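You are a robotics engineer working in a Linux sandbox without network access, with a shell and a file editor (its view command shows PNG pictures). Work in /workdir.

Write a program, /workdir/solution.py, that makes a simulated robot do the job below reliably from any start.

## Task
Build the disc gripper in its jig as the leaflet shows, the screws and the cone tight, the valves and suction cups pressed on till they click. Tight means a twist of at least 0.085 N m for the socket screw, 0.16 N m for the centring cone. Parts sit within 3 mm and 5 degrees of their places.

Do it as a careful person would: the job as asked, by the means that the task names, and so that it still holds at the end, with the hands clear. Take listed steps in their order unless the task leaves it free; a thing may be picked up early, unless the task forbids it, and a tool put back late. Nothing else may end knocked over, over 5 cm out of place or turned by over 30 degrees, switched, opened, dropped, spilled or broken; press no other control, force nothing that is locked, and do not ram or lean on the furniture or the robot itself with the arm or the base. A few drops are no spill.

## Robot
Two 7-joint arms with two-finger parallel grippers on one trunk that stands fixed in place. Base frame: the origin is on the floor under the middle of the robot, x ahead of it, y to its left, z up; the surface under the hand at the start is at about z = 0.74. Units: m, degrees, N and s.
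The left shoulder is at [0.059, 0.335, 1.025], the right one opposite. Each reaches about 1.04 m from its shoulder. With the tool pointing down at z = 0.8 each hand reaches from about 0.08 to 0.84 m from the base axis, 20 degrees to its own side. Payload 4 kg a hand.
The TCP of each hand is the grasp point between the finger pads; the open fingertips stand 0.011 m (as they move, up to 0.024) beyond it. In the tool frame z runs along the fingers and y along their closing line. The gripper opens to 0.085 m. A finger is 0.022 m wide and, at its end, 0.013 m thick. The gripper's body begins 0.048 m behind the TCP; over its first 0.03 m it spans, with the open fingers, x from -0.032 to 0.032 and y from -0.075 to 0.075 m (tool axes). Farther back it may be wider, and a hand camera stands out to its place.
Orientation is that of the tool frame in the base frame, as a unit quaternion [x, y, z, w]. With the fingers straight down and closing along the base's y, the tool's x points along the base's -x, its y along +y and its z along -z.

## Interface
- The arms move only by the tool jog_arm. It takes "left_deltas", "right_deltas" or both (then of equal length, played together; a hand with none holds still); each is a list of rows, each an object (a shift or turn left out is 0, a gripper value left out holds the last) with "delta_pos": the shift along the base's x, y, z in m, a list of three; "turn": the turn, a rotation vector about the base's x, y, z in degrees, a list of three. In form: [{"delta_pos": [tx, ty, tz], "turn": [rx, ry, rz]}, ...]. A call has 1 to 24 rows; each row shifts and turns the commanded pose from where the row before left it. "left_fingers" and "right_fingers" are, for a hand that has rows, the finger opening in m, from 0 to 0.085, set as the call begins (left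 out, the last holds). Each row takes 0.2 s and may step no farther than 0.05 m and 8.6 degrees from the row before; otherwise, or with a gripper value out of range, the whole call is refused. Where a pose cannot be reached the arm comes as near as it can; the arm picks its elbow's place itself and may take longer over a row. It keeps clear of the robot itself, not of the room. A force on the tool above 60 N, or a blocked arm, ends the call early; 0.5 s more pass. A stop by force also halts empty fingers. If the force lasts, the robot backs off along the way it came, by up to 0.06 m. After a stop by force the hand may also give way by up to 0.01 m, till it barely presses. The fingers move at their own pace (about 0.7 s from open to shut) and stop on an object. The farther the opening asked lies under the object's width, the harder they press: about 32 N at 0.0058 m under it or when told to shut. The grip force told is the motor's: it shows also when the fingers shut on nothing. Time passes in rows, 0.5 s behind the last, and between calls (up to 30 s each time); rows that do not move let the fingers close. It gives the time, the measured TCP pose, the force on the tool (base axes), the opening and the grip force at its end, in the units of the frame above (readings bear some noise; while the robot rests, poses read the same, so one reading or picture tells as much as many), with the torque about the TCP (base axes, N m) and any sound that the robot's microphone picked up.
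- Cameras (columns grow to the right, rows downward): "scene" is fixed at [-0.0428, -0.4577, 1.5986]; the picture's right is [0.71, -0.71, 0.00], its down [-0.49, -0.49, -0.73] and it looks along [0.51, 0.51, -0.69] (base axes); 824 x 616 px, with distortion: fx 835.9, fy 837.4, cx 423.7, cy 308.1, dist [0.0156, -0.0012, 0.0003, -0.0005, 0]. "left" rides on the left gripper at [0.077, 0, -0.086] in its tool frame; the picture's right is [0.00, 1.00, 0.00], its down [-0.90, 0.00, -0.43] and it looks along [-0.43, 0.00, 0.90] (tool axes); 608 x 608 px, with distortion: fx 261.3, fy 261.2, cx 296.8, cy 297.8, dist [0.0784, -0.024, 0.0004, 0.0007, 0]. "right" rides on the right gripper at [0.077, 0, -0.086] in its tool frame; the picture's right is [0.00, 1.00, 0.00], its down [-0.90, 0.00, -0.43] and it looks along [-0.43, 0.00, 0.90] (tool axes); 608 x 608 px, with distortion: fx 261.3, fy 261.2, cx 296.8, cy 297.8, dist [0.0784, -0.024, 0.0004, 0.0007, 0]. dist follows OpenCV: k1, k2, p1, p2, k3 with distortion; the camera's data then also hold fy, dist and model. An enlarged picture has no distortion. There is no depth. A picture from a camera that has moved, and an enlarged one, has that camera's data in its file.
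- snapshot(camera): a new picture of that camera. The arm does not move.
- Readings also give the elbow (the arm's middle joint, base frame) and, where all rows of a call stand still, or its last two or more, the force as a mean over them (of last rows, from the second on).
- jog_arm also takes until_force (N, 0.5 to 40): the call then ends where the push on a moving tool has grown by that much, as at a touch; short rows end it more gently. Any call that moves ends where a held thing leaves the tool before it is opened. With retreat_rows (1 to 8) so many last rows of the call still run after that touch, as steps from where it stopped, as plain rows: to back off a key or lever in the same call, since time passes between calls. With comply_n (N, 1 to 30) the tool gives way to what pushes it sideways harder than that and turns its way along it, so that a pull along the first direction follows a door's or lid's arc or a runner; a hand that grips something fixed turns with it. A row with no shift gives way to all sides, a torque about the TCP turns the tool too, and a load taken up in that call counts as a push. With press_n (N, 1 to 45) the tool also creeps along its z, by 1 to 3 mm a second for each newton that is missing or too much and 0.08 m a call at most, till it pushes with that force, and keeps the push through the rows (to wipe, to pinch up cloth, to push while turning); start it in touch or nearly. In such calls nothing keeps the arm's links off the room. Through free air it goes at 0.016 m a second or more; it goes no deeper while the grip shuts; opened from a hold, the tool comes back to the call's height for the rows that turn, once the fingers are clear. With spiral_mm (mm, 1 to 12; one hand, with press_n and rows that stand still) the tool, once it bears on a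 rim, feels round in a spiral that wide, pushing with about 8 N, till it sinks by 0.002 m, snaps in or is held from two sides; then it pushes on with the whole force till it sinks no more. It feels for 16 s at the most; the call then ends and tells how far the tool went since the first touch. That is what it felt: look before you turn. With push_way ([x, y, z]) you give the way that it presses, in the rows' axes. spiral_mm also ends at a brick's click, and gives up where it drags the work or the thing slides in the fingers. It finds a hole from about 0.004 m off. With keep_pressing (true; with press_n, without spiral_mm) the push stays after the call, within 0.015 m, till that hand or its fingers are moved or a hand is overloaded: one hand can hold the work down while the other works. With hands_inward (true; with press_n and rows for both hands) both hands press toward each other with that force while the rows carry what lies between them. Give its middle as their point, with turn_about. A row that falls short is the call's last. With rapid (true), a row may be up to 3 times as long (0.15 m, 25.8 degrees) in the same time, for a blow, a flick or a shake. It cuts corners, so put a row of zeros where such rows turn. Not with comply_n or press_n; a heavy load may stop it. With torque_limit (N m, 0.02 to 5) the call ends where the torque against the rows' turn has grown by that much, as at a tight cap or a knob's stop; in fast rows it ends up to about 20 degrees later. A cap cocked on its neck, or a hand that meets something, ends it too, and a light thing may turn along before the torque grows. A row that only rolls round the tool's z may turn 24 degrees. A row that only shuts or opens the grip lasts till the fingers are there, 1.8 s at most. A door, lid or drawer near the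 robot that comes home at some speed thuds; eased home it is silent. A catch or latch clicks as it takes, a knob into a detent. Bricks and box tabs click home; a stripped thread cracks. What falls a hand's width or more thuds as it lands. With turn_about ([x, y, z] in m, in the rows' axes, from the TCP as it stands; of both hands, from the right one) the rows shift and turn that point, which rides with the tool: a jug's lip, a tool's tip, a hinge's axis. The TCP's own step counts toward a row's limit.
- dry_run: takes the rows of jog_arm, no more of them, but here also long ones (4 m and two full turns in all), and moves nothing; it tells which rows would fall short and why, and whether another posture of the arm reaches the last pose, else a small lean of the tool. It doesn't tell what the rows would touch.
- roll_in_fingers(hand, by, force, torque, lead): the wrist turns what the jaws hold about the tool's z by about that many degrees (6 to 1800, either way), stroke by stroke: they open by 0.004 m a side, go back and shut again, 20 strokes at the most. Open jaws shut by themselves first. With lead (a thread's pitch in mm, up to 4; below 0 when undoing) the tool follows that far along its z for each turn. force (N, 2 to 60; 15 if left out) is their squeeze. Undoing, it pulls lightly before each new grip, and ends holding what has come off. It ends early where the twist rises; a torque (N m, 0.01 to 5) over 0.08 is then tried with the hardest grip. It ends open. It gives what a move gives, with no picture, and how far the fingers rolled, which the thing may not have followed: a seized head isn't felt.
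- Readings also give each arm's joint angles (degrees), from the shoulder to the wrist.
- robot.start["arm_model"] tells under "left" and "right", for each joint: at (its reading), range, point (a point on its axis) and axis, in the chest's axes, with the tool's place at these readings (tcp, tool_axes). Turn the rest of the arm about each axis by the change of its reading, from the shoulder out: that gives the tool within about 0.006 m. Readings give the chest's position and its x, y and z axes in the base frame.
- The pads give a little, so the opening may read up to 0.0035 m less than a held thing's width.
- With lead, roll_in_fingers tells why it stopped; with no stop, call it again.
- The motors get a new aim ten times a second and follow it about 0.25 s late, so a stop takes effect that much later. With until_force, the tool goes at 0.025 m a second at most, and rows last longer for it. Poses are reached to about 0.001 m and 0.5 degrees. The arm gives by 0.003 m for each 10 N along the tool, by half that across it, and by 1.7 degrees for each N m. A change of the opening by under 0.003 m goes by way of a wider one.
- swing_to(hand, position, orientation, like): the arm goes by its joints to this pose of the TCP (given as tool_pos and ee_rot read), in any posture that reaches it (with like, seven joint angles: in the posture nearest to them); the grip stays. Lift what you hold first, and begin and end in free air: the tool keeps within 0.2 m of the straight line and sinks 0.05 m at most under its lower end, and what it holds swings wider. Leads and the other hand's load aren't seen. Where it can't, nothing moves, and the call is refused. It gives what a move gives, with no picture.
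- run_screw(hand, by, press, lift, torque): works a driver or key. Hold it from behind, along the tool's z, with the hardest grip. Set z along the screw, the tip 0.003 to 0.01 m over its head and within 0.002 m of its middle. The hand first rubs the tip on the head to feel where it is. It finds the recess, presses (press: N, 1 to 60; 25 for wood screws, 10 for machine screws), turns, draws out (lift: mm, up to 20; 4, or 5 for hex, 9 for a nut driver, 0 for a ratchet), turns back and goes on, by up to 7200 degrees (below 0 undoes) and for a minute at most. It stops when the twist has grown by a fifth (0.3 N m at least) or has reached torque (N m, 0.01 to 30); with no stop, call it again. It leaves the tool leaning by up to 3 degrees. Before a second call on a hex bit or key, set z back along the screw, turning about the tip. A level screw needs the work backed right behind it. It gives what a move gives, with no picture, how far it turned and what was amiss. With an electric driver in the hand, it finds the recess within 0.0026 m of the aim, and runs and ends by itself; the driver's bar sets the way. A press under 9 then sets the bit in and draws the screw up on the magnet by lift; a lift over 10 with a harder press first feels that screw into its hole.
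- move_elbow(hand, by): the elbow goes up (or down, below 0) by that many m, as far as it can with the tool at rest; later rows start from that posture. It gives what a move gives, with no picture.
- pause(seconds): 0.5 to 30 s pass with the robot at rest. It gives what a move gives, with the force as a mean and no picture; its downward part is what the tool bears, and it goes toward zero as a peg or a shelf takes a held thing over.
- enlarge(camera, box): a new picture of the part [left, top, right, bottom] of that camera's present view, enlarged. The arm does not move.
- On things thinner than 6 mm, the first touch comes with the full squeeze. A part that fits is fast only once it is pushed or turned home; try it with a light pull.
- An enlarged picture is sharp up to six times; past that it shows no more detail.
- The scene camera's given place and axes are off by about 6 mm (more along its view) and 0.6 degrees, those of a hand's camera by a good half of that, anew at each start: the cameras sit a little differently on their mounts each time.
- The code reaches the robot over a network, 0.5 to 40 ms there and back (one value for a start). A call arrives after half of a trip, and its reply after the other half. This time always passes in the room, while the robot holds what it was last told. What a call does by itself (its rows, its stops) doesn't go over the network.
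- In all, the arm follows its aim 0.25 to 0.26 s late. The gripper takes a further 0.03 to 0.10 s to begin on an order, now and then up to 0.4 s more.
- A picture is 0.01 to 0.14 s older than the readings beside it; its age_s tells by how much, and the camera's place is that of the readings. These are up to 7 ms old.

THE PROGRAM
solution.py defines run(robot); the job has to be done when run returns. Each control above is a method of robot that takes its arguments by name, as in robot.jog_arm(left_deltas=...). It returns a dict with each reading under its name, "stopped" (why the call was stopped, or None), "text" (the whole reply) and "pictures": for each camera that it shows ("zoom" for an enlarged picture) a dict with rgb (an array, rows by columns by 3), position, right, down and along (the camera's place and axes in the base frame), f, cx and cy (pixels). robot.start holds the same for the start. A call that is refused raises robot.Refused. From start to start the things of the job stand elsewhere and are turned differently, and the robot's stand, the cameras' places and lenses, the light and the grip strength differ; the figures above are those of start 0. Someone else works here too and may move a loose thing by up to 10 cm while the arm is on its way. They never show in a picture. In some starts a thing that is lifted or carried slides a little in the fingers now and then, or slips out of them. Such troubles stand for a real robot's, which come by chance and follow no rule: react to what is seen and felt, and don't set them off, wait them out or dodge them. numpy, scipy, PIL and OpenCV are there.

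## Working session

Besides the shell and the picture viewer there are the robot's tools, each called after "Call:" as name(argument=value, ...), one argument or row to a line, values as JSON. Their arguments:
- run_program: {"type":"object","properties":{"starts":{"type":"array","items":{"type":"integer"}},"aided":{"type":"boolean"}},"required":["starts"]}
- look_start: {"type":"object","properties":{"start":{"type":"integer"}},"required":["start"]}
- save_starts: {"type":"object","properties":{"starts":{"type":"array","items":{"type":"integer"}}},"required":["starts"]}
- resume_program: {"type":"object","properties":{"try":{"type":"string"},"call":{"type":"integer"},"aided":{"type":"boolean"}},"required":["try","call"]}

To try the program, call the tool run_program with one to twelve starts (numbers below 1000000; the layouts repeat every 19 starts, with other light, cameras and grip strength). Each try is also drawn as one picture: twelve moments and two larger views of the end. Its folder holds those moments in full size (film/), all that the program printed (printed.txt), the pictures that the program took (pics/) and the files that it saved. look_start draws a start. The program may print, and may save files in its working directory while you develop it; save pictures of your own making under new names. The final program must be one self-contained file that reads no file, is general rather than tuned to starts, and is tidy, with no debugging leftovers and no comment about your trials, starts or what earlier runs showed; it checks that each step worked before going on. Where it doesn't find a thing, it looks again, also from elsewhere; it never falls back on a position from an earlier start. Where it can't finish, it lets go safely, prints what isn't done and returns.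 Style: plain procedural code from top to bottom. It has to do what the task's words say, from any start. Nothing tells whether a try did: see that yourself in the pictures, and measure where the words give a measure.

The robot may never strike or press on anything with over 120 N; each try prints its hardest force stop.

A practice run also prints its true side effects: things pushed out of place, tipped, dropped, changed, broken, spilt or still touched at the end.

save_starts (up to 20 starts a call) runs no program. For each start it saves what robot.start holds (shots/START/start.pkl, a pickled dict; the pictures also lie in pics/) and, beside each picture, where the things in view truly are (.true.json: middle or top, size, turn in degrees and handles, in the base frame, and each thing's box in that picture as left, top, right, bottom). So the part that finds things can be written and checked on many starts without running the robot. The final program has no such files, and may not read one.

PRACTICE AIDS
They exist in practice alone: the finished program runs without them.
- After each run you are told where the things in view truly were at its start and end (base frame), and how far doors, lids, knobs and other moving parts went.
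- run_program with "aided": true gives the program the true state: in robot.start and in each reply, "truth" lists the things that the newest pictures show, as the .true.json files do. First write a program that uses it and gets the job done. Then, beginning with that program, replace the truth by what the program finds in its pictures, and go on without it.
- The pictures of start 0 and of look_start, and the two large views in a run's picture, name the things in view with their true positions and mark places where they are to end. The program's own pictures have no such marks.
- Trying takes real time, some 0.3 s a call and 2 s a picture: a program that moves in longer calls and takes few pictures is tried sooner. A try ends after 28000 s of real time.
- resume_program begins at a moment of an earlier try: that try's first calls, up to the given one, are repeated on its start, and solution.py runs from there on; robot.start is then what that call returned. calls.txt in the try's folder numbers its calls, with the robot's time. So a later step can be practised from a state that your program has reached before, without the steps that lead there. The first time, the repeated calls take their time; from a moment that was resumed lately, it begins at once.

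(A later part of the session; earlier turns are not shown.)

```bash
cd /workdir && cat p_scan.py
```

```text
# ---------------------------------------------------------------- seeing a thing from close by

@dataclass(eq=False)
class Thing:
    """level: the height of what it lies on. doubtful: it needs a closer look before a hand takes it."""
    kind: SimpleNamespace
    pose: np.ndarray
    level: float = TABLE
    mounted: bool = False
    racked: bool = False
    doubtful: bool = False


def named(job, name):
    return [thing for thing in job.things if thing.kind.name == name]


def missing(job):
    return [name for name, kind in KINDS.items() if len(named(job, name)) < kind.count]


def is_loose(thing):
    return not (thing.mounted or thing.racked)


def is_standing(thing):
    return lean_of(thing.pose) < 2


def middle_of(thing):
    return transform(thing.pose, [0, 0, thing.kind.height - min(thing.kind.height / 2, 0.015)])


def neighbours(job, thing, gap):
    """The loose things within the gap of this one, nearest first."""
    def distance(other):
        return np.linalg.norm((middle_of(other) - middle_of(thing))[:2]) - other.kind.radius - thing.kind.radius

    return sorted((other for other in job.things if other is not thing and is_loose(other) and distance(other) < gap),
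                  key=distance)


def resting(kind, place, turn):
    """The pose in which a thing that is turned like this lies over the place and touches its level."""
    middle = turn @ [0, 0, kind.height - min(kind.height / 2, 0.015)]
    return pose_of(place - np.r_[middle[:2], (kind.points @ turn[2]).min()], turn)


def shapes_round(job, thing):
    """What may hide parts of the thing: the fingers and its neighbours."""
    for hand in job.hands:
        if hand.part:
            hand.part.pose = hand.pose @ hand.grip
    near = [(other.kind.drawing, other.pose) for other in job.things if other is not thing
            and np.linalg.norm(other.pose[:2, 3] - thing.pose[:2, 3]) < thing.kind.radius + other.kind.radius + 0.09]
    return near + [(hand_shapes(hand.opening), hand.pose) for hand in job.hands
                   if np.linalg.norm(hand.pose[:3, 3] - thing.pose[:3, 3]) < 0.22]


def measure(job, hand, thing, strict=False):
    """Looks at a thing whose pose is nearly known and corrects its pose. Tells whether it was seen."""
    kind = thing.kind
    view = view_of(job, hand, middle_of(thing), np.hypot(kind.radius, min(kind.height, 0.05) / 3) + 0.009)
    others = shapes_round(job, thing)
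    has_yaw = kind.repeat or abs(lean_of(thing.pose) - 90) < 60
    turns = range(-4, 5, 2) if has_yaw else [0]
    guesses = [nudged(thing.pose, np.array([0, 0, z, 0, 0, yaw])) for yaw in turns for z in (-1.2 * MM, 1.2 * MM)]
    pose = search(view, kind.drawing, guesses, 0.006, others)
    pose, share = refine(view, kind.drawing, pose, [0.002, 0.002, 0.002, 0.2, 0.2, 2 if has_yaw else 0.01], others)
    if kind.radius < 0.015 or kind.name in ("key", "jig"):
        sight = middle_of(thing) - view["pose"][:3, 3]
        pose = shifted(pose, sight * (thing.pose[2, 3] - pose[2, 3]) / sight[2])
    seen = share >= kind.match * (1 if is_standing(thing) else 0.7) + 0.2 * strict
    if seen:
        thing.pose = pose
    return seen


def turns_at_rest(kind):
    """The ways in which a thing may be turned when it has fallen."""
    if kind.name == "key":
        return [rotation([0, 0, heading]) @ rotation([0, tilt, 0])
                for tilt in kind.rests[1:] + kind.slants for heading in range(0, 360, 6)]
    return [rotation([0, 0, heading]) @ rotation([0, tilt, 0]) @ rotation([0, 0, spin - heading * (tilt < 45)])
            for tilt in kind.rests + kind.slants
            for heading in range(0, 360, 360 if tilt % 180 == 0 else 45 if tilt < 45 else 15 if kind.repeat else 10)
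            for spin in np.arange(0, kind.repeat or 1, max(6, 0.35 / kind.radius))]


def laid_on(view, kind, pixel, level, turn):
    """The pose of a thing that is turned like this, touches the level, and has its middle at the pixel."""
    height = middle_of(Thing(kind, resting(kind, UP * level, turn)))[2]
    return resting(kind, np.r_[ray_to_height(view, pixel, height)[:2], level], turn)


def settle(view, thing):
    """A thing that seems to lie nearly as it would on a flat floor is taken to lie just so."""
    miss = min((rest - lean_of(thing.pose) for rest in thing.kind.rests), key=abs)
    if abs(miss) < 8 and thing.kind.name != "plate":
        turn = rotation(unit(np.cross(UP, thing.pose[:3, 2])) * miss) @ thing.pose[:3, :3]
        thing.pose = laid_on(view, thing.kind, project(view, middle_of(thing)), thing.level, turn)


def evidence_for(job, view, thing):
    """How each pixel speaks for or against the thing's tinted portion, and its bare one, being there."""
    mat, tints = tints_of(view["rgb"], np.linalg.norm(middle_of(thing) - view["pose"][:3, 3]) / view["f"])
    tint = thing.kind.tint
    own = ndimage.binary_fill_holes(ndimage.binary_closing(tints[tint], np.ones((3, 3))))
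    known, alike = np.zeros((2, *own.shape), bool)
    for drawing, pose in shapes_round(job, thing):
        covered = ndimage.binary_dilation(silhouette(view, slices_of(drawing, 2), pose))
        known |= covered
        if tint in ("grey", "black") or any(drawing is kind.drawing for kind in KINDS.values() if kind.tint == tint):
            alike |= covered
    return (np.select([own & ~alike, mat & ~own], [1, -1], 0).astype(np.float32),
            np.select([mat | own, ~known], [-1, 1], 0).astype(np.float32))


def fit_anyhow(job, view, thing, levels):
    """Fits a thing that may lie in any way, on one of the levels, to the picture's colours and edges.

    Gives the thing as it seems to lie and the area (mm2) that speaks for it, which is 0 if the fit is poor.
    """
    kind = thing.kind
    per_mm = min(1.0, 0.03 / kind.radius)
    small = shrunk(view, int(len(view["rgb"]) * per_mm * np.linalg.norm(middle_of(thing) - view["pose"][:3, 3]) / view["f"] / MM))
    evidence, slices, others = evidence_for(job, small, thing), slices_of(kind.drawing, 1 / per_mm), shapes_round(job, thing)
    span = int(min(0.012 + 0.7 * kind.radius, 0.033) / MM * per_mm)
    padded = [np.pad(layer, span) for layer in evidence]
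    guesses, pixel, props = [], project(small, middle_of(thing)), cKDTree(obstacles(job, thing))

    def is_stable(pose):
        propped = props.query(transform(pose, kind.points))[0].min() < 0.01
        return kind.name != "key" or propped or min(abs(lean_of(pose) - rest) for rest in kind.rests) < 8

    for level, turn in product(levels, turns_at_rest(kind)):
        drawn = silhouette(small, slices, laid_on(small, kind, pixel, level, turn), kind.bare)
        votes = sum(cv2.matchTemplate(layer, np.float32(drawn == value), cv2.TM_CCORR)
                    for value, layer in zip((1, 2) if kind.bare else (1,), padded))
        slide = np.array(np.unravel_index(votes.argmax(), votes.shape))[::-1] - span
        guesses.append((votes.max(), level, laid_on(small, kind, pixel + slide, level, turn)))
    fits = []
    spread = [0.003, 0.003, 0.12 * kind.radius, 4, 4, 5]
    for _, level, pose in sorted(guesses, key=lambda guess: (not is_stable(guess[2]), -guess[0]))[:16]:
        for picture in (small, small, view) if per_mm < 1 else (view,):
            pose, share = refine(picture, kind.drawing, pose, spread, others)
        drawn = silhouette(small, slices, pose, kind.bare)
        area = (evidence[0][drawn == 1].sum() + evidence[1][drawn == 2].sum()) / per_mm ** 2
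        fringe = ndimage.binary_dilation(drawn, iterations=5) & ~ndimage.binary_dilation(drawn, iterations=2)
        good = (share > 0.7 * kind.match and area > 0.3 * np.count_nonzero(drawn) / per_mm ** 2
                and np.mean(evidence[0][fringe] > 0) < 0.4 and is_stable(pose))
        fits.append((Thing(kind, pose, level), max(area, 0) * (0.4 + share) * good))
    found, area = max(fits, key=lambda fit: fit[1])
    settle(view, found)
    found.doubtful = kind.name == "screw" and abs(lean_of(found.pose) - 90) > 60
    return found, area


def size_in_view(kind):
    return max(kind.radius * 1.3, kind.height - 0.01) + 0.016


def look_over(job, hand, part):
    """Looks from close by how a part lies."""
    found, area = fit_anyhow(job, view_of(job, hand, middle_of(part), size_in_view(part.kind)), part, [part.level])
    if not area:
        raise lost(job, part, "is not where it was")
    part.pose, part.doubtful = found.pose, found.doubtful


def measure_grip(job, hand):
    """Looks at the part in the hand and corrects how it sits there. Tells whether it still sits well.

    The picture tells little of a small part's distance, so such a part is taken to have slid along its own axis.
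    """
    kind, before = hand.part.kind, hand.grip
    view = view_of(job, hand, transform(hand.pose @ hand.grip, [0, 0, kind.height / 2 - 0.002]),
                   np.hypot(kind.radius, kind.height / 3) + 0.01)
    view["pose"] = hand.mount
    others = [(hand_shapes(hand.opening - MM), np.eye(4))]
    guesses = [hand.grip @ pose_of(-UP * slide * MM) for slide in range(-2, 18, 2)]
    grip = search(view, kind.drawing, guesses, 0.003, others, level=False)
    grip, share = refine_from_round(view, kind.drawing, grip, 0.0006,
                                    [0.002, 0.002, 0.002, 1, 2, 3 if kind.repeat else 0.01], others)
    if kind.radius < 0.015:
        middle = transform(grip, [0, 0, kind.height / 2])
        sight, across = middle - hand.mount[:3, 3], np.cross(hand.grip[:3, 2], [0, 1, 0])
        grip = shifted(grip, sight * ((transform(hand.grip, [0, 0, kind.height / 2]) - middle) @ across) / (sight @ across))
    if share >= kind.match:
        hand.grip = grip
    return share >= kind.match and np.linalg.norm(grip[:3, 3] - before[:3, 3]) < 0.006


def see_handle(job, hand):
    """Finds how the key hangs in the fingers, from the outline of its yellow handle. Tells whether it was seen."""
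    view = view_of(job, hand, transform(hand.pose, [0.002, 0, 0.005]), 0.052)
    view["pose"] = hand.mount
    red, green, blue = np.moveaxis(cv2.GaussianBlur(view["rgb"].astype(np.float32), (0, 0), 1.5), -1, 0)
    ways, side = spokes(1.0, 0, 36).T, np.sign(hand.grip[0, 1])

    def grip_of(x, z, swivel):
        turn = rotation([0, swivel, 0]) @ np.array([[0, side, 0], [side, 0, 0], [0, 0, -1]])
        return pose_of([x * MM, 0, z * MM], turn) @ pose_of(-UP * KEY_LENGTH)

    def misfit(values, outline):
        drawn = project(view, transform(grip_of(*values), HANDLE["hull"] * MM))
        return np.r_[(drawn @ ways).max(0) - outline, values / [2, 30, 10]]

    for vivid in (0.125, 0.15, 0.18):
        yellow = (green - blue > vivid * (red + green + blue + 30)) & (green > 0.6 * red) & (green < red)
        labels, _ = ndimage.label(ndimage.binary_opening(yellow, iterations=3))
        pixels = np.argwhere((labels > 0) & (np.bincount(labels.ravel())[labels] > 2500))[:, ::-1]
        if len(pixels):
            fit = least_squares(misfit, np.zeros(3), loss="soft_l1", args=[(pixels @ ways).max(0)])
            if np.median(np.abs(fit.fun)) < 2.5:
                hand.grip = grip_of(*fit.x)
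                return True
    return False


# ---------------------------------------------------------------- finding the things on the bench

CELL = 2.5 * MM
BENCH = np.stack(np.meshgrid(np.arange(0.2, 1.0, CELL), np.arange(-0.75, 0.75, CELL), [TABLE], indexing="ij"), -1)[:, :, 0]


def cells_of(points):
    index = np.round((points[..., :2] - BENCH[0, 0, :2]) / CELL).astype(int)
    return tuple(np.clip(index, 0, np.array(BENCH.shape[:2]) - 1).T)


def grown(cells, margin):
    size = 2 * int(round(margin / CELL)) + 1
    return cv2.dilate(cells.astype(np.uint8), cv2.getStructuringElement(cv2.MORPH_ELLIPSE, (size, size))) > 0


def bench_map(view):
    """The view redrawn with one pixel for each cell of the bench, and the cells that it shows."""
    pixels, eye = project(view, BENCH).astype(np.float32), view["pose"][:3, 3]
    rgb = cv2.remap(cv2.GaussianBlur(view["rgb"], (0, 0), 1.2), pixels[..., 0], pixels[..., 1], cv2.INTER_LINEAR)
    return {"rgb": rgb, "f": (eye[2] - TABLE) / CELL, "centre": (eye - BENCH[0, 0])[1::-1] / CELL,
            "pose": pose_of(eye, [(0, 1, 0), (1, 0, 0), (0, 0, -1)]),
            "shown": in_picture(view, pixels) & (pixels[..., 1] < view["centre"][1] - 0.02 * view["f"])}


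def shadow_of(kind, pose, bench):
    """The cells of the bench that a thing hides from the camera."""
    return silhouette(bench, slices_of(kind.drawing, 2.5), pose) > 0


def blobs_of(cells):
    """The patches that are no smaller than the smallest part."""
    labels, _ = ndimage.label(ndimage.binary_opening(ndimage.binary_fill_holes(cells), np.ones((2, 2))))
    return [labels == label for label in np.flatnonzero(np.bincount(labels.ravel())[1:] >= 8) + 1]


def mat_outline(mat):
    """The cells within the outline of the large patches of mat."""
    labels, _ = ndimage.label(ndimage.binary_opening(mat, np.ones((5, 5))))
    cells = np.argwhere((labels > 0) & (np.bincount(labels.ravel())[labels] > 1000))
    inside = np.zeros(mat.shape, np.uint8)
    if len(cells):
        cv2.fillConvexPoly(inside, cv2.convexHull(cells[:, ::-1].astype(np.int32)), 1)
    return inside > 0


def fit_blob(view, bench, kind, blob):
    """Fits a standing thing of this kind to the patch. Gives the thing and by how much it passes as a match."""
    middle = BENCH[blob].mean(0)
    if not 0.45 < blob.sum() / shadow_of(kind, upright(middle), bench).sum() < 2.2:
        return None, 0
    guesses = []
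    for yaw in range(0, kind.repeat or 1, 6):
        if yaw % 12 == 0:
            offset = middle - BENCH[shadow_of(kind, upright(middle, yaw), bench)].mean(0)
        guesses.append(upright(middle + offset, yaw))
    pose = search(view, kind.drawing, guesses, 0.003 + 0.25 * kind.radius)
    pose, share = refine(view, kind.drawing, pose, [0.003, 0.003, 1e-5, 0.01, 0.01, 3 if kind.repeat else 0.01])
    shadow = shadow_of(kind, pose, bench)
    overlap = (shadow & blob).sum() / (shadow | blob).sum()
    return Thing(kind, pose, mounted=kind.name in ("jig", "rack")), min(share - 0.5 * kind.match, overlap - 0.45)


def levels_behind(job, eye, cells):
    """The heights on which a thing may lie that hides these cells of the bench from the eye."""
    rays = cells[::len(cells) // 9 + 1, None] + np.linspace(0, 0.3, 130)[:, None] * (eye - cells.mean(0))
    hidden = np.zeros(rays.shape[:2], bool)
    for thing in job.things:
        if thing.mounted and thing.kind.radius > 0.02:
            back = inverse(thing.pose)
            hidden |= hidden_by(thing.kind.drawing, transform(back, rays.reshape(-1, 3)) / MM,
                                transform(back, eye) / MM).reshape(hidden.shape)
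    hits = np.where(hidden, rays[..., 2], 0).max(1)[hidden.any(1)]
    return [TABLE] + ([np.percentile(hits, 50, method="lower") + 0.001] if len(hits) else [])


def key_in_tube(job, view, place):
    """The key, if the handle that hides this place of the bench stands over the tube, however it is turned."""
    home = key_home(job)[:3, 3]
    tip = ray_to_height(view, project(view, place), home[2] + KEY_LENGTH) - UP * KEY_LENGTH
    if np.linalg.norm(tip - home) < 0.025:
        pose = search(view, [HANDLE], [upright(tip, yaw) for yaw in range(0, 180, 3)], 0.006)
        pose, share = refine(view, [HANDLE], pose, [0.003, 0.003, 1e-5, 0.01, 0.01, 3])
        if share > 0.5:
            return Thing(KINDS["key"], pose, TABLE + RACK_TOP, racked=True)


def inspect_blob(job, hand, kind, blob):
    """Looks closely whether the patch is a thing of this kind, lying in any way."""
    if not 0.15 < blob.sum() * CELL ** 2 / (2 * kind.radius * max(2 * kind.radius, min(kind.height, 0.05))) < 4:
        return None, 0
    place = BENCH[blob].mean(0)
    view = view_of(job, hand, place, size_in_view(kind))
    if kind.name == "key" and named(job, "rack") and (key := key_in_tube(job, view, place)):
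        return key, np.inf
    guess = Thing(kind, pose_of(place - middle_of(Thing(kind, np.eye(4)))))
    return fit_anyhow(job, view, guess, levels_behind(job, view["pose"][:3, 3], BENCH[blob]))


def in_rack(rack):
    return [Thing(KINDS[name], rack.pose @ home, TABLE + RACK_TOP, racked=True) for name, home in IN_RACK]


def take_stock(job, hand, closely):
    """Brings the list of things up to date with a view from above. Gives the middles of patches that it cuts."""
    view = enlarged(job, hand, (159, 13, 435, 289))
    bench = bench_map(view)
    mat, tints = tints_of(bench["rgb"], CELL, bench["shown"])
    known = {tint: np.zeros_like(mat) for tint in tints}

    def account_for(thing):
        shadow = grown(shadow_of(thing.kind, thing.pose, bench), 0.004)
        for tint in {"grey", "black", thing.kind.tint, *(("red", "orange") if thing.kind.tint in ("red", "orange") else ())}:
            known[tint] |= shadow

    for thing in list(job.things):
        shadow = shadow_of(thing.kind, thing.pose, bench)
        if is_loose(thing) and (shadow & mat & ~tints["black"]).sum() > 0.7 * shadow.sum():
            job.things.remove(thing)
        else:
            account_for(thing)
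    rim = grown(~bench["shown"], CELL)
    on_mat = ~grown(bench["shown"] & ~mat_outline(mat), 0.005)
    blobs = [(blob, tint) for tint, cells in tints.items() for blob in blobs_of(cells & ~known[tint])]
    cut = []
    for blob, tint in sorted(blobs, key=lambda pair: -pair[0].sum()):
        blob &= ~known[tint]
        if blob.sum() < 8 or on_mat[blob].mean() < 0.7 or (mat | known["grey"])[grown(blob, 0.008)].mean() < 0.1:
            continue
        if (blob & rim).any():
            cut += [BENCH[blob].mean(0)] if closely or tint != "black" else []
            continue
        kinds = [kind for kind in KINDS.values() if kind.tint == tint and (kind.name in missing(job) or not closely)]
        fits = [inspect_blob(job, hand, kind, blob) if closely and kind.name not in ("jig", "rack")
                else fit_blob(view, bench, kind, blob) for kind in kinds if closely or kind.name not in ("screw", "key")]
        found, margin = max(fits, key=lambda fit: fit[1], default=(None, 0))
        if margin > 0 and sum(np.linalg.norm(middle_of(found) - dud) < 0.01 for dud in job.duds) < 2:
            for thing in [found] + (in_rack(found) if found.kind.name == "rack" else []):
                job.things.append(thing)
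                account_for(thing)
            for thing in neighbours(job, found, 0.015) if closely else ():
                look_over(job, hand, thing)
                account_for(thing)
    job.ground |= mat | (known["grey"] & bench["shown"])
    return cut


def lookout(hand, spot):
    """The pose from which the hand's camera looks down on the spot, as steeply as its reach allows."""
    outward = unit(np.cross(UP, hand.shoulder - spot))
    for lean in range(0, 40, 2):
        pose = pose_of(spot, rotation(outward * lean)) @ tool_pose([-0.07, 0, 0.355], 180 * hand.sign)
        if stretch(hand, pose) < ARM_LENGTH - 0.03:
            break
    return pose


def scan(job, place, closely):
    spot = np.array([np.clip(place[0], 0.38, 0.78), np.clip(place[1], -0.6, 0.6), TABLE])
    hand = job.hands[0 if spot[1] >= 0 else 1]
    travel(job, hand, lookout(hand, spot))
    return take_stock(job, hand, closely)


def places_on_bench(xs, ys):
    """A grid of places, the left hand's first, in the order of a short path."""
    return [(x, y) for row, y in enumerate(ys) for x in xs[::(-1) ** row]]


def look_round(job, places, closely=True):
    """Scans the places, and then what their views cut, till nothing is missing."""
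    cut = []
    for place in places:
        if missing(job) or not closely:
            cut += scan(job, place, closely)
    while cut and missing(job):
        place = cut.pop(0)
        if not job.ground[cells_of(place)]:
            scan(job, place, closely)
            cut = [other for other in cut if np.linalg.norm(other - place) > 0.06]


def look_in_places(job, guesses):
    """Looks whether a missing thing stands in one of the places that were made for it."""
    for thing in guesses:
        if thing.kind.name in missing(job) and not any(np.linalg.norm(other.pose[:3, 3] - thing.pose[:3, 3]) < 0.01
                                                       for other in named(job, thing.kind.name)):
            choice = plan(job, [thing], [thing.pose], LEANS)
            if choice:
                travel(job, choice.hand, backed_off(choice.grasp), open_width(choice.width))
                if measure(job, choice.hand, thing, strict=True):
                    job.things.append(thing)


def look_again(job):
    """Searches for what is missing, first where it was last seen, then all over the bench; each time from elsewhere."""
    aside = spokes(min(0.025 * job.mishaps, 0.08), 137 * job.mishaps)[0]
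    look_round(job, job.last_seen[:2] + aside + np.vstack([(0, 0), spokes(0.16, 0)]))
    look_in_places(job, job.seats + [thing for rack in named(job, "rack") for thing in in_rack(rack)])
    look_round(job, places_on_bench((0.4, 0.56, 0.76), (0.6, 0.37, 0.12, -0.12, -0.37, -0.6)))
    if missing(job) and job.duds:
        job.duds = []
        look_again(job)
    if missing(job):
        raise GiveUp("these are not found: " + ", ".join(missing(job)))


def far_wall(ground):
    """Points on whatever closes off the bench's far side, such as the leaflet, which leans away."""
    closed = ndimage.binary_opening(~ground & (BENCH[..., 0] > 0.55), np.ones((16, 3)))
    starts = np.where(closed, BENCH[..., 0], 2).min(0) + 2 * ~(ground & (BENCH[..., 0] < 0.6)).any(0)
    starts = ndimage.minimum_filter1d(ndimage.median_filter(starts, 41), 13)
    feet = [(x, y) for x, y in zip(starts[::5], BENCH[0, ::5, 1]) if x < 0.87 and abs(y) < 0.6]
    return np.array([(x + 0.3 * z, y, TABLE + z) for x, y in feet for z in np.arange(0, 0.28, 0.015)]).reshape(-1, 3)


def survey(job):
    look_round(job, places_on_bench((0.42, 0.7), (0.5, 0.25, 0.0, -0.25, -0.5)), closely=False)
    look_again(job)
    job.wall = far_wall(job.ground)
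```

```bash
cd /workdir && cat p_arm.py d_log.py mk.sh tr.sh rep.py
```

```text
# ---------------------------------------------------------------- moving the arms

TABLE = 0.74
DOWN = rotation([0, 180, 0])
CAMERA_MOUNT = pose_of([0.0766, 0, -0.0866], rotation([0, -25.5, 0]) @ rotation([0, 0, 90]))
LENS = np.array([[261.3, 0, 296.8], [0, 261.2, 297.8], [0, 0, 1]])
DISTORTION = np.array([0.0784, -0.024, 0.0004, 0.0007, 0])
WRIST_TO_TCP = 0.3095
UPPER_ARM, FOREARM = 0.421, 0.314
ARM_LENGTH = 0.724
HOVER = 0.045
LEANS = (0, 12, -12, 24, -24)
STEEP_LEANS = (0, 15, -15, 35, -35, 45, 55)
LEAST_ROOM = 0.0007
GIVE = 0.00055
KEY_LENGTH = 0.107
RECESS = 0.0043
LEAD = 0.001
SCREW_TORQUE = 0.16
CONE_TORQUE = 0.25


class Trouble(Exception):
    """A step did not go as planned, and may be tried again."""


class Refusal(Trouble):
    """The robot has refused a call, and nothing has moved."""


class GiveUp(Exception):
    """The job cannot be finished."""


def forget(job, part):
    """Strikes the part off the list of known things, so that it is looked for again."""
    job.things.remove(part)
    job.last_seen = middle_of(part)


def lost(job, part, what):
    """A place that has come to nothing twice is passed over in the search, till all others have been tried."""
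    forget(job, part)
    job.duds.append(job.last_seen)
    return Trouble(f"the {part.kind.name} {what}")


def tool_pose(position, yaw, lean=(0, 0, 0)):
    return pose_of(position, rotation(lean) @ rotation([0, 0, yaw]) @ DOWN)


def tool_lean(pose):
    return unit(np.cross(-UP, pose[:3, 2])) * (180 - lean_of(pose))


def wrist_of(pose):
    return pose[:3, 3] - WRIST_TO_TCP * pose[:3, 2]


def bearing(hand, position):
    return np.degrees(np.arctan2(position[1] - hand.shoulder[1], position[0] - hand.shoulder[0]))


def wrist_roll(hand, pose):
    """How far the tool is turned from the middle of the wrist's travel."""
    yaw = yaw_of(pose_of(turn=rotation(-tool_lean(pose)) @ pose[:3, :3]))
    return wrap(yaw - bearing(hand, wrist_of(pose)) - 160 * hand.sign)


def tool_yaw(hand, pose):
    """The tool's yaw, counted on through the wrist's travel."""
    return wrist_roll(hand, pose) + bearing(hand, wrist_of(pose)) + 160 * hand.sign


def stretch(hand, pose):
    return np.linalg.norm(wrist_of(pose) - hand.shoulder)


def wrist_bend(hand, pose):
    """The angle between forearm and fingers, with the elbow up."""
    length, line = stretch(hand, pose), unit(wrist_of(pose) - hand.shoulder)
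    along = (FOREARM ** 2 + length ** 2 - UPPER_ARM ** 2) / (2 * length * FOREARM)
    forearm = line * along - unit(UP - line[2] * line) * np.sqrt(1 - along ** 2)
    return np.degrees(np.arccos(forearm @ pose[:3, 2]))


def read_pose(reply, side):
    return pose_of(reply[side + "_tool_pos"], Rotation.from_quat(reply[side + "_ee_rot"]).as_matrix())


def new_hand(reply, side):
    """pose: where the hand was sent. readings: how many readings that belief rests on. missed: poses it fell short of."""
    sign = 1 if side == "left" else -1
    return SimpleNamespace(side=side, sign=sign, shoulder=np.array([0.06, 0.33 * sign, 1.025]), mount=CAMERA_MOUNT,
                           pose=read_pose(reply, side), readings=0, missed=[],
                           opening=reply[side + "_opening"], part=None, grip=None, width=0)


def blend_in(hand, reading):
    """Weighs a noisy reading against where the hand was sent."""
    change = difference(reading, hand.pose)
    far_off = np.linalg.norm(change[:3]) > 4.5 * MM or np.linalg.norm(change[3:]) > 1.5
    hand.readings = 1 if far_off else hand.readings + 1
    hand.pose = nudged(hand.pose, change / np.repeat([hand.readings, min(hand.readings, 2)], 3))


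def command(job, hand, control, moves=True, /, **arguments):
    """Runs one of the robot's controls and takes in the hand's readings."""
    try:
        reply = job.reply = getattr(job.robot, control)(**arguments)
    except job.robot.Refused as refusal:
        hand.pose, hand.readings = read_pose(job.reply, hand.side), 0
        raise Refusal(f"the robot refused a move: {refusal}")
    reading = read_pose(reply, hand.side)
    if "until_force" in arguments and "row's line" in reply["text"]:
        hand.pose, hand.readings = at_height(hand.pose, reading[2, 3]), 1
    elif reply["stopped"] or control != "jog_arm" or "press_n" in arguments or "out of reach" in reply["text"]:
        hand.pose, hand.readings = reading, 0
    elif moves and np.linalg.norm(reply[hand.side + "_force"]) < 3:
        blend_in(hand, reading)
    hand.opening = reply[hand.side + "_opening"]
    job.clicked |= "snap" in reply["text"]
    if hand.part and (hand.opening < hand.width - 0.005 or "left the tool" in reply["text"]):
        part, hand.part = hand.part, None
        part.pose = hand.pose @ hand.grip
        raise lost(job, part, "has slipped from the fingers")
    return reply


def poses_between(hand, start, end, shares):
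    yaws = tool_yaw(hand, start), tool_yaw(hand, end)
    if np.linalg.norm(difference(end, start)[3:]) < 20 and abs(wrist_roll(hand, start)) > 170:
        yaws = yaws[0], yaws[0] + wrap(yaws[1] - yaws[0])
    return [tool_pose((1 - s) * start[:3, 3] + s * end[:3, 3], (1 - s) * yaws[0] + s * yaws[1],
                      (1 - s) * tool_lean(start) + s * tool_lean(end)) for s in shares]


def rows_through(hand, corners, step):
    """Rows that lead through the poses, easing in and out of each leg, rounded as the robot rounds them."""
    poses = [hand.pose]
    for end in corners:
        sketch = poses_between(hand, poses[-1], end, np.linspace(0, 1, 5))
        legs = np.array([difference(b, a) for a, b in zip(sketch, sketch[1:])])
        size = 4 * max(np.linalg.norm(legs[:, :3], axis=1).max() / step, np.linalg.norm(legs[:, 3:], axis=1).max() / 8)
        count = int(np.ceil(size))
        paces = np.r_[0.5, np.ones(count - 1), 0.5] if count > 2 else np.ones(count)
        poses += poses_between(hand, poses[-1], end, np.cumsum(paces) / max(paces.sum(), 1))
    rows, reached = [], hand.pose
    for pose in poses[1:]:
        change = difference(pose, reached)
        rows.append(np.r_[change[:3].round(4), change[3:].round(1)])
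        reached = nudged(reached, rows[-1])
    return rows


def move(job, hand, *corners, step=0.035, fingers=None, rest=1, **options):
    """Moves through the poses in straight lines. Tells whether a touch that it felt for has stopped it."""
    changes = rows_through(hand, corners, step) + [np.zeros(6)] * rest
    if fingers is not None:
        options[hand.side + "_fingers"] = float(fingers)
    for first in range(0, len(changes), 24):
        batch = changes[first:first + 24]
        for change in batch:
            hand.pose = nudged(hand.pose, change)
        options[hand.side + "_deltas"] = [{"delta_pos": c[:3].tolist(), "turn": c[3:].tolist()} for c in batch]
        if command(job, hand, "jog_arm", np.any(batch), **options)["stopped"]:
            if not options.keys() & {"until_force", "press_n", "torque_limit"}:
                raise Trouble(f"the {hand.side} arm was stopped: {job.reply['stopped']}")
            return True
        if "out of reach" in job.reply["text"]:
            break
    return False


def set_fingers(job, hand, opening):
    move(job, hand, fingers=opening, rest=5)
    return hand.opening


# ---------------------------------------------------------------- looking with a hand's camera

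def enlarged(job, hand, box):
    """What a picture shows is measured from the hand's pose, so later readings may hardly change that pose."""
    hand.readings = max(hand.readings, 20)
    picture = job.robot.enlarge(camera=hand.side, box=[int(round(v)) for v in box])["pictures"]["zoom"]
    return {"rgb": np.asarray(picture["rgb"]), "f": picture["f"], "centre": np.array([picture["cx"], picture["cy"]]),
            "pose": hand.pose @ hand.mount}


def view_of(job, hand, point, radius):
    """An enlarged picture of what lies within the radius of the point."""
    local = transform(inverse(hand.pose @ hand.mount), point)
    pixel = cv2.projectPoints(local[None], np.zeros(3), np.zeros(3), LENS, DISTORTION)[0].ravel()
    half = np.clip(LENS[0, 0] * radius / local[2], 50, 300)
    u, v = np.clip(pixel, half, 608 - half)
    return enlarged(job, hand, (u - half, v - half, u + half, v + half))


def pad_edges(opening):
    """The sharp edges of both finger pads, in the tool frame (mm)."""
    ends = []
    for side in (-1, 1):
        face, joint, back = (side * (opening / 2 + depth) for depth in (0.08, 1.66, 6.72))
        ends += [((11, y, -12.7), (11, y, 18)) for y in (face, joint, back)]
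        ends += [((11, face, -13.7), (11, back, -13.7)), ((10, face, -13.7), (-10, face, -13.7)),
                 ((-11, face, -13.7), (-11, joint + side, -13.7)), ((-11, face, -12.7), (-11, face, 18)),
                 ((10, face + side / 2, 21.96), (10, back - side / 2, 21.96))]
    return [strokes(*ends)]


def calibrate(job, hand):
    """Finds how the camera really sits on the hand, from a picture of the hand's own pads."""
    set_fingers(job, hand, 0.03)
    view = view_of(job, hand, transform(hand.pose, [0, 0, 0.003]), 0.029)
    view["pose"] = CAMERA_MOUNT
    pads = pad_edges(30.26)
    depths = [pose_of(CAMERA_MOUNT[:3, 2] * depth * MM) for depth in range(-12, 13)]
    seen, share = refine(view, pads, search(view, pads, depths, 0.009, level=False), [0.003] * 3 + [0.5] * 3)
    if share > 0.8:
        hand.mount = pose_of(turn=rotation([0, -0.12, 0])) @ inverse(seen) @ CAMERA_MOUNT
    return share > 0.8


import pickle, time, traceback
np.set_printoptions(precision=2, suppress=True, linewidth=200)
LOG=[]; TR=open('trace.txt','w'); NC=[0]; LAST={}; FITS=[]
def note(*a): print(*a,file=TR,flush=True)
STATE=None
def keep(tag,view,**k):
    ok,j=cv2.imencode('.jpg',view['rgb'],[1,95])
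    LOG.append(dict(tag=tag,jpg=j,view={a:view[a] for a in('f','centre','pose')},**k)); return len(LOG)-1
def mm6(d): return np.round(np.array(d)*[1e3,1e3,1e3,1,1,1],1)
def wrapped(f):
    inner=globals()[f.__name__[1:]]; globals()[f.__name__[1:]]=lambda *a,**k:f(inner,*a,**k)
@wrapped
def _command(inner,job,hand,control,moves=True,/,**a):
    try: return inner(job,hand,control,moves,**a)
    finally:
        r=job.reply; h=hand.side; NC[0]+=1
        ex=[l for l in r['text'].split('\n') if not l.startswith(('left_','right_','chest','t:','left joints','right joints'))]
        ex=[l.replace('the force on the tool changed by as much as was asked; the commanded pose now lies on the row\'s line, as far along as the tool got','TOUCH') for l in ex]
        op={k:(round(v,4) if isinstance(v,float) else v) for k,v in a.items() if 'deltas' not in k and k not in('hand','push_way','press','lift','by','lead')}
        note(f"#{NC[0]} {r['t']} {h[0]} {control[:4]}",op or '',np.round((tip_of(hand) if hand.part and hand.part.kind.name=='key' else hand.pose[:3,3])*1000,1),f"y{tool_yaw(hand,hand.pose):.0f}",'e',np.round((np.array(r[h+'_tool_pos'])-hand.pose[:3,3])*1e3,1),'F',r[h+'_force'],'T',r[h+'_wrist_torque'],'J',np.round(r[h+'_joint angles']).astype(int).tolist(),'E',r[h+'_elbow'][2],'o',r[h+'_opening'],r[h+'_grasp_force'],ex or '')
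@wrapped
def _enlarged(inner,*a): NC[0]+=1; LAST['view']=inner(*a); LAST['first']=LAST.get('first') or LAST['view']; return LAST['view']
@wrapped
def _see_handle(inner,job,hand):
    r=inner(job,hand); note('  handle',keep('handle',LAST['view'],pose=hand.grip,kind='key'),hand.grip[:3,3]*1e3,'' if r else 'UNSEEN'); return r
@wrapped
def _refine(inner,view,drawing,pose,*a,**k):
    r=inner(view,drawing,pose,*a,**k); FITS.append(r); del FITS[:-20]; LAST.update(view=view,pose=r[0],share=r[1],others=a[1] if len(a)>1 else ()); return r
@wrapped
def _measure(inner,job,hand,thing,*a,**k):
    p=thing.pose; r=inner(job,hand,thing,*a,**k); n=thing.kind.name
    note('  measure',n,keep('m '+n,LAST['view'],pose=LAST['pose'],kind=n,guess=p,hand=hand.pose,opening=hand.opening,things=[(t.kind.name,t.pose) for t in job.things if t is not thing]),mm6(difference(LAST['pose'],p)),(thing.pose[:3,3]*1e3).round(1),round(LAST['share'],2),'' if r else 'UNSEEN'); return r
@wrapped
def _measure_grip(inner,job,hand,*a,**k):
    p=hand.grip; FITS.clear(); r=inner(job,hand,*a,**k); n=hand.part.kind.name
    LAST['pose'],LAST['share']=max(FITS,key=lambda f:f[1])
    note('  grip',n,keep('g '+n,LAST['view'],pose=LAST['pose'],kind=n,guess=p,opening=hand.opening),mm6(difference(hand.grip,p)),(LAST['pose'][:3,3]*1e3).round(1),round(LAST['share'],2),'' if r else 'UNSEEN'); return r
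@wrapped
def _see_tip(inner,hand,view,reach):
    FITS.clear()
    try: return inner(hand,view,reach)
    finally:
        p,s=max(FITS,key=lambda f:f[1]); note('  tip',keep('tip',view,pose=p,kind='key'),hand.grip[:3,3]*1e3,round(s,2))
@wrapped
def _aim_key(inner,job,hand,screw):
    p=screw.pose
    try: return inner(job,hand,screw)
    finally: note('  head',keep('head',LAST['view'],pose=screw.pose,kind='key'),mm6(difference(screw.pose,p)),(head_of(screw)*1e3).round(1),round(max(f[1] for f in FITS[-9:]),2))
@wrapped
def _take_stock(inner,job,hand,closely):
    b=list(job.things); t0=time.process_time(); LAST['first']=None; r=inner(job,hand,closely); f=lambda ts:[(t.kind.name,*(t.pose[:3,3]*1e3).round().astype(int).tolist(),round(lean_of(t.pose))) for t in ts]
    note('  scan',keep('scan',LAST['first'],things=[(t.kind.name,t.pose,t.mounted) for t in b],hand=hand.pose,opening=hand.opening),round(time.process_time()-t0,1),'+',f([t for t in job.things if t not in b]),'-',f([t for t in b if t not in job.things]),'cut',len(r)); return r
@wrapped
def _fit_anyhow(inner,job,view,thing,levels):
    t0=time.process_time(); r=inner(job,view,thing,levels); p=r[0].pose; n=thing.kind.name
    note('  anyhow',n,keep('a '+n,view,pose=p,kind=n,guess=thing.pose,levels=levels,hands=[(h.pose,h.opening) for h in job.hands],things=[(t.kind.name,t.pose,t.mounted) for t in job.things if t is not thing]),(middle_of(r[0])*1e3).round(1),'tilt',round(lean_of(p)),'head',round(np.degrees(np.arctan2(p[1,2],p[0,2]))),'lv',round(r[0].level,3),'area',round(r[1]),round(time.process_time()-t0,1)); return r
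@wrapped
def _best_hold(inner,job,part):
    t0=time.process_time(); r=inner(job,part); note('=h',part.kind.name,round(lean_of(part.pose)),r and (r.hand.side,round(float(r.room)*1e3,1),round(float(np.degrees(np.arcsin(r.grasp[2,0])))),'left',round(r.left),'w',round(r.width*1e3,1)),round(time.process_time()-t0,1)); return r
@wrapped
def _far_wall(inner,g):
    r=inner(g); LOG.append(dict(tag='ground',ground=np.packbits(g),wall=r)); return r
@wrapped
def _plan(inner,job,parts,*a):
    t0=time.process_time(); r=inner(job,parts,*a); note('==',parts[0].kind.name,r and (r.hand.side,round(float(r.room)*1e3,1),round(float(r.room)*1e3,1),round(180-lean_of(r.grasp))),round(time.process_time()-t0,1)); return r
@wrapped
def _line_up(inner,*a):
    r=inner(*a); LAST['rel']=r[1]; return r
def depth(hand): note('  depth',mm6(difference(hand.pose,LAST['rel'])))
@wrapped
def _lower(inner,job,hand,rel):
    try: inner(job,hand,rel)
    finally: depth(hand)
@wrapped
def _press_home(inner,job,hand):
    try: inner(job,hand)
    finally: depth(hand)
Trouble.__init__=lambda s,m:(Exception.__init__(s,m),note('!! TROUBLE',m))[0]
@wrapped
def _calibrate(inner,job,h): r=inner(job,h); note('  calib',r,round(LAST['share'],2),mm6(difference(h.mount,CAMERA_MOUNT))); return r
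_run=run
def run(robot):
    try: _run(robot)
    finally: pickle.dump(LOG,open('log.pkl','wb'))

CK={}
def checkpoint(job,name):
    ix=lambda t:None if t is None else job.things.index(t)
    CK[name]=pickle.dumps(dict(NC=NC[0],wall=job.wall,ground=job.ground,things=[(t.kind.name,t.pose,t.level,t.mounted,t.racked,t.doubtful) for t in job.things],hands=[{**vars(h),'part':ix(h.part)} for h in job.hands])); note('CHECKPOINT',name,NC[0]); pickle.dump(CK,open('ck.pkl','wb'))
def restore(job):
    import base64,zlib
    d=pickle.loads(zlib.decompress(base64.b64decode(STATE))); NC[0]=d['NC']; job.wall,job.ground=d['wall'],d['ground']; job.things=[Thing(KINDS[a[0]],*a[1:]) for a in d['things']]
    job.hands=[SimpleNamespace(**{**h,'part':None if h['part'] is None else job.things[h['part']]}) for h in d['hands']]
@wrapped
def _tighten(inner,job,*a):
    if 'key' not in CK: checkpoint(job,'key')
    return inner(job,*a)
@wrapped
def _fill(inner,job,name,*a):
    checkpoint(job,name); return inner(job,name,*a)
#!/bin/bash
# mk.sh [extra files] : dev build ; mk.sh final : final build
F="p_head.py p_draw.py p_parts.py p_fit.py p_arm.py p_plan.py p_scan.py p_job.py"
if [ "$1" = final ]; then cat $F > solution.py; else cat $F d_log.py "$@" > solution.py; fi
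if [ "$1" = final ]; then python3 lint.py f; else python3 lint.py; fi
#!/bin/bash
# tr.sh RUN 'sed range' : compact trace
sed -n "$2p" runs/$1/trace.txt | sed -E "s/ e \[[^]]*\]//; s/ jog_ / /; s/ (J) \[([^]]*)\] E ([^ ]*)/${J:+ J[\2] E\3}/; s/'(left|right)_fingers': /f/; s/'//g; s/until_force: /uf/; s/  +/ /g; s/\[ /[/g; s/stopped in row [0-9]+ \((left|right) hand\): //; s/the commanded pose is now the measured one//; s/the (left|right) tool went since the first touch/went/" | if [ -z "$3" ]; then sed -E 's/ T \[[^]]*\]//'; else cat; fi | cut -c1-${W:-200}
# rep.py RUN... : anomalies of whole runs
import sys,re,glob
nums=lambda s:[float(x) for x in re.findall(r'-?\d+\.?\d*(?:e-?\d+)?',s)]
for r in sum([sorted(glob.glob(f'runs/{a}*')) for a in sys.argv[1:]],[]):
    try: T=open(r+'/trace.txt').read().split('\n')
    except: continue
    o=[]; t=0; cur=''; strokes=miss=0; low={}; scans=0
    for i,l in enumerate(T):
        w=l.split()
        if l.startswith('#'):
            t=w[1]; c=w[0]
            if 'spiral' in l: o.append('spiral')
            if 'torque_limit' in l and 'torque_limit' not in T[i-1]: strokes+=1
            if ' swin ' in l: o.append(f'SWING{c}')
            m=re.search(r"heard: ([^']*)",l)
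            if m and m.group(1)!='snap': o.append(f'HEARD({m.group(1)}){c}')
            if 'out of reach' in l: o.append(f'OOR{c}')
            m=re.search(r"press_n': (\d+)",l)
            if m and int(m.group(1))>20: o.append('p'+m.group(1))
        elif l.startswith('=='):
            n=nums(l); s=f"|{w[1]}" if w[1]!=cur else '|'; cur=w[1]
            o.append(s+(f"({w[2][2]},room {n[0]},{n[1]},lean {n[2]:.0f})" if len(n)>3 and (min(n[:2])<2 or n[2]) else ' None' if len(n)<3 else ''))
        elif w[:1] in(['measure'],['grip']):
            n=nums(l); k=w[0][0]+w[1]; low[k]=min(low.get(k,9),n[-1])
            if 'UNSEEN' in l or max(map(abs,n[1:4]))>(3 if w[0]=='measure' else 1.8) or w[0]=='grip' and max(map(abs,n[4:7]))>4: o.append(f"{k}:{n[0]:.0f}{n[1:7] if w[0]=='grip' else n[1:4]}{n[-1]}{' UNSEEN' if 'UNSEEN' in l else ''}".replace(' ','').replace('UNSEEN',' UNSEEN'))
        elif w[:1]==['head']: miss+=1; low['head']=min(low.get('head',9),nums(l)[-1])
        elif w[:1]==['tip']: low['tip']=min(low.get('tip',9),nums(l)[-1]); tipz=nums(l)[3]
        elif w[:1]==['handle'] and ('UNSEEN' in l or abs(nums(l)[3]-101)>4): o.append(l.strip().replace(' ','_'))
        elif w[:1]==['scan']: scans+=1
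        elif w[:1]==['calib'] and 'False' in l: o.append(l)
        elif w[:1]==['anyhow'] or l.startswith('=h'): o.append('<'+' '.join(w).replace('anyhow ','').replace('[ ','[')+'>')
        elif 'TROUBLE' in l: o.append(f'\n  !!{c} {t} {l[11:]}')
    print(r[5:],f't={t} scans {scans} strokes {strokes}/{miss}',' '.join(o)); print('   low:',*[f'{k}={v}' for k,v in low.items() if v<.66])
```

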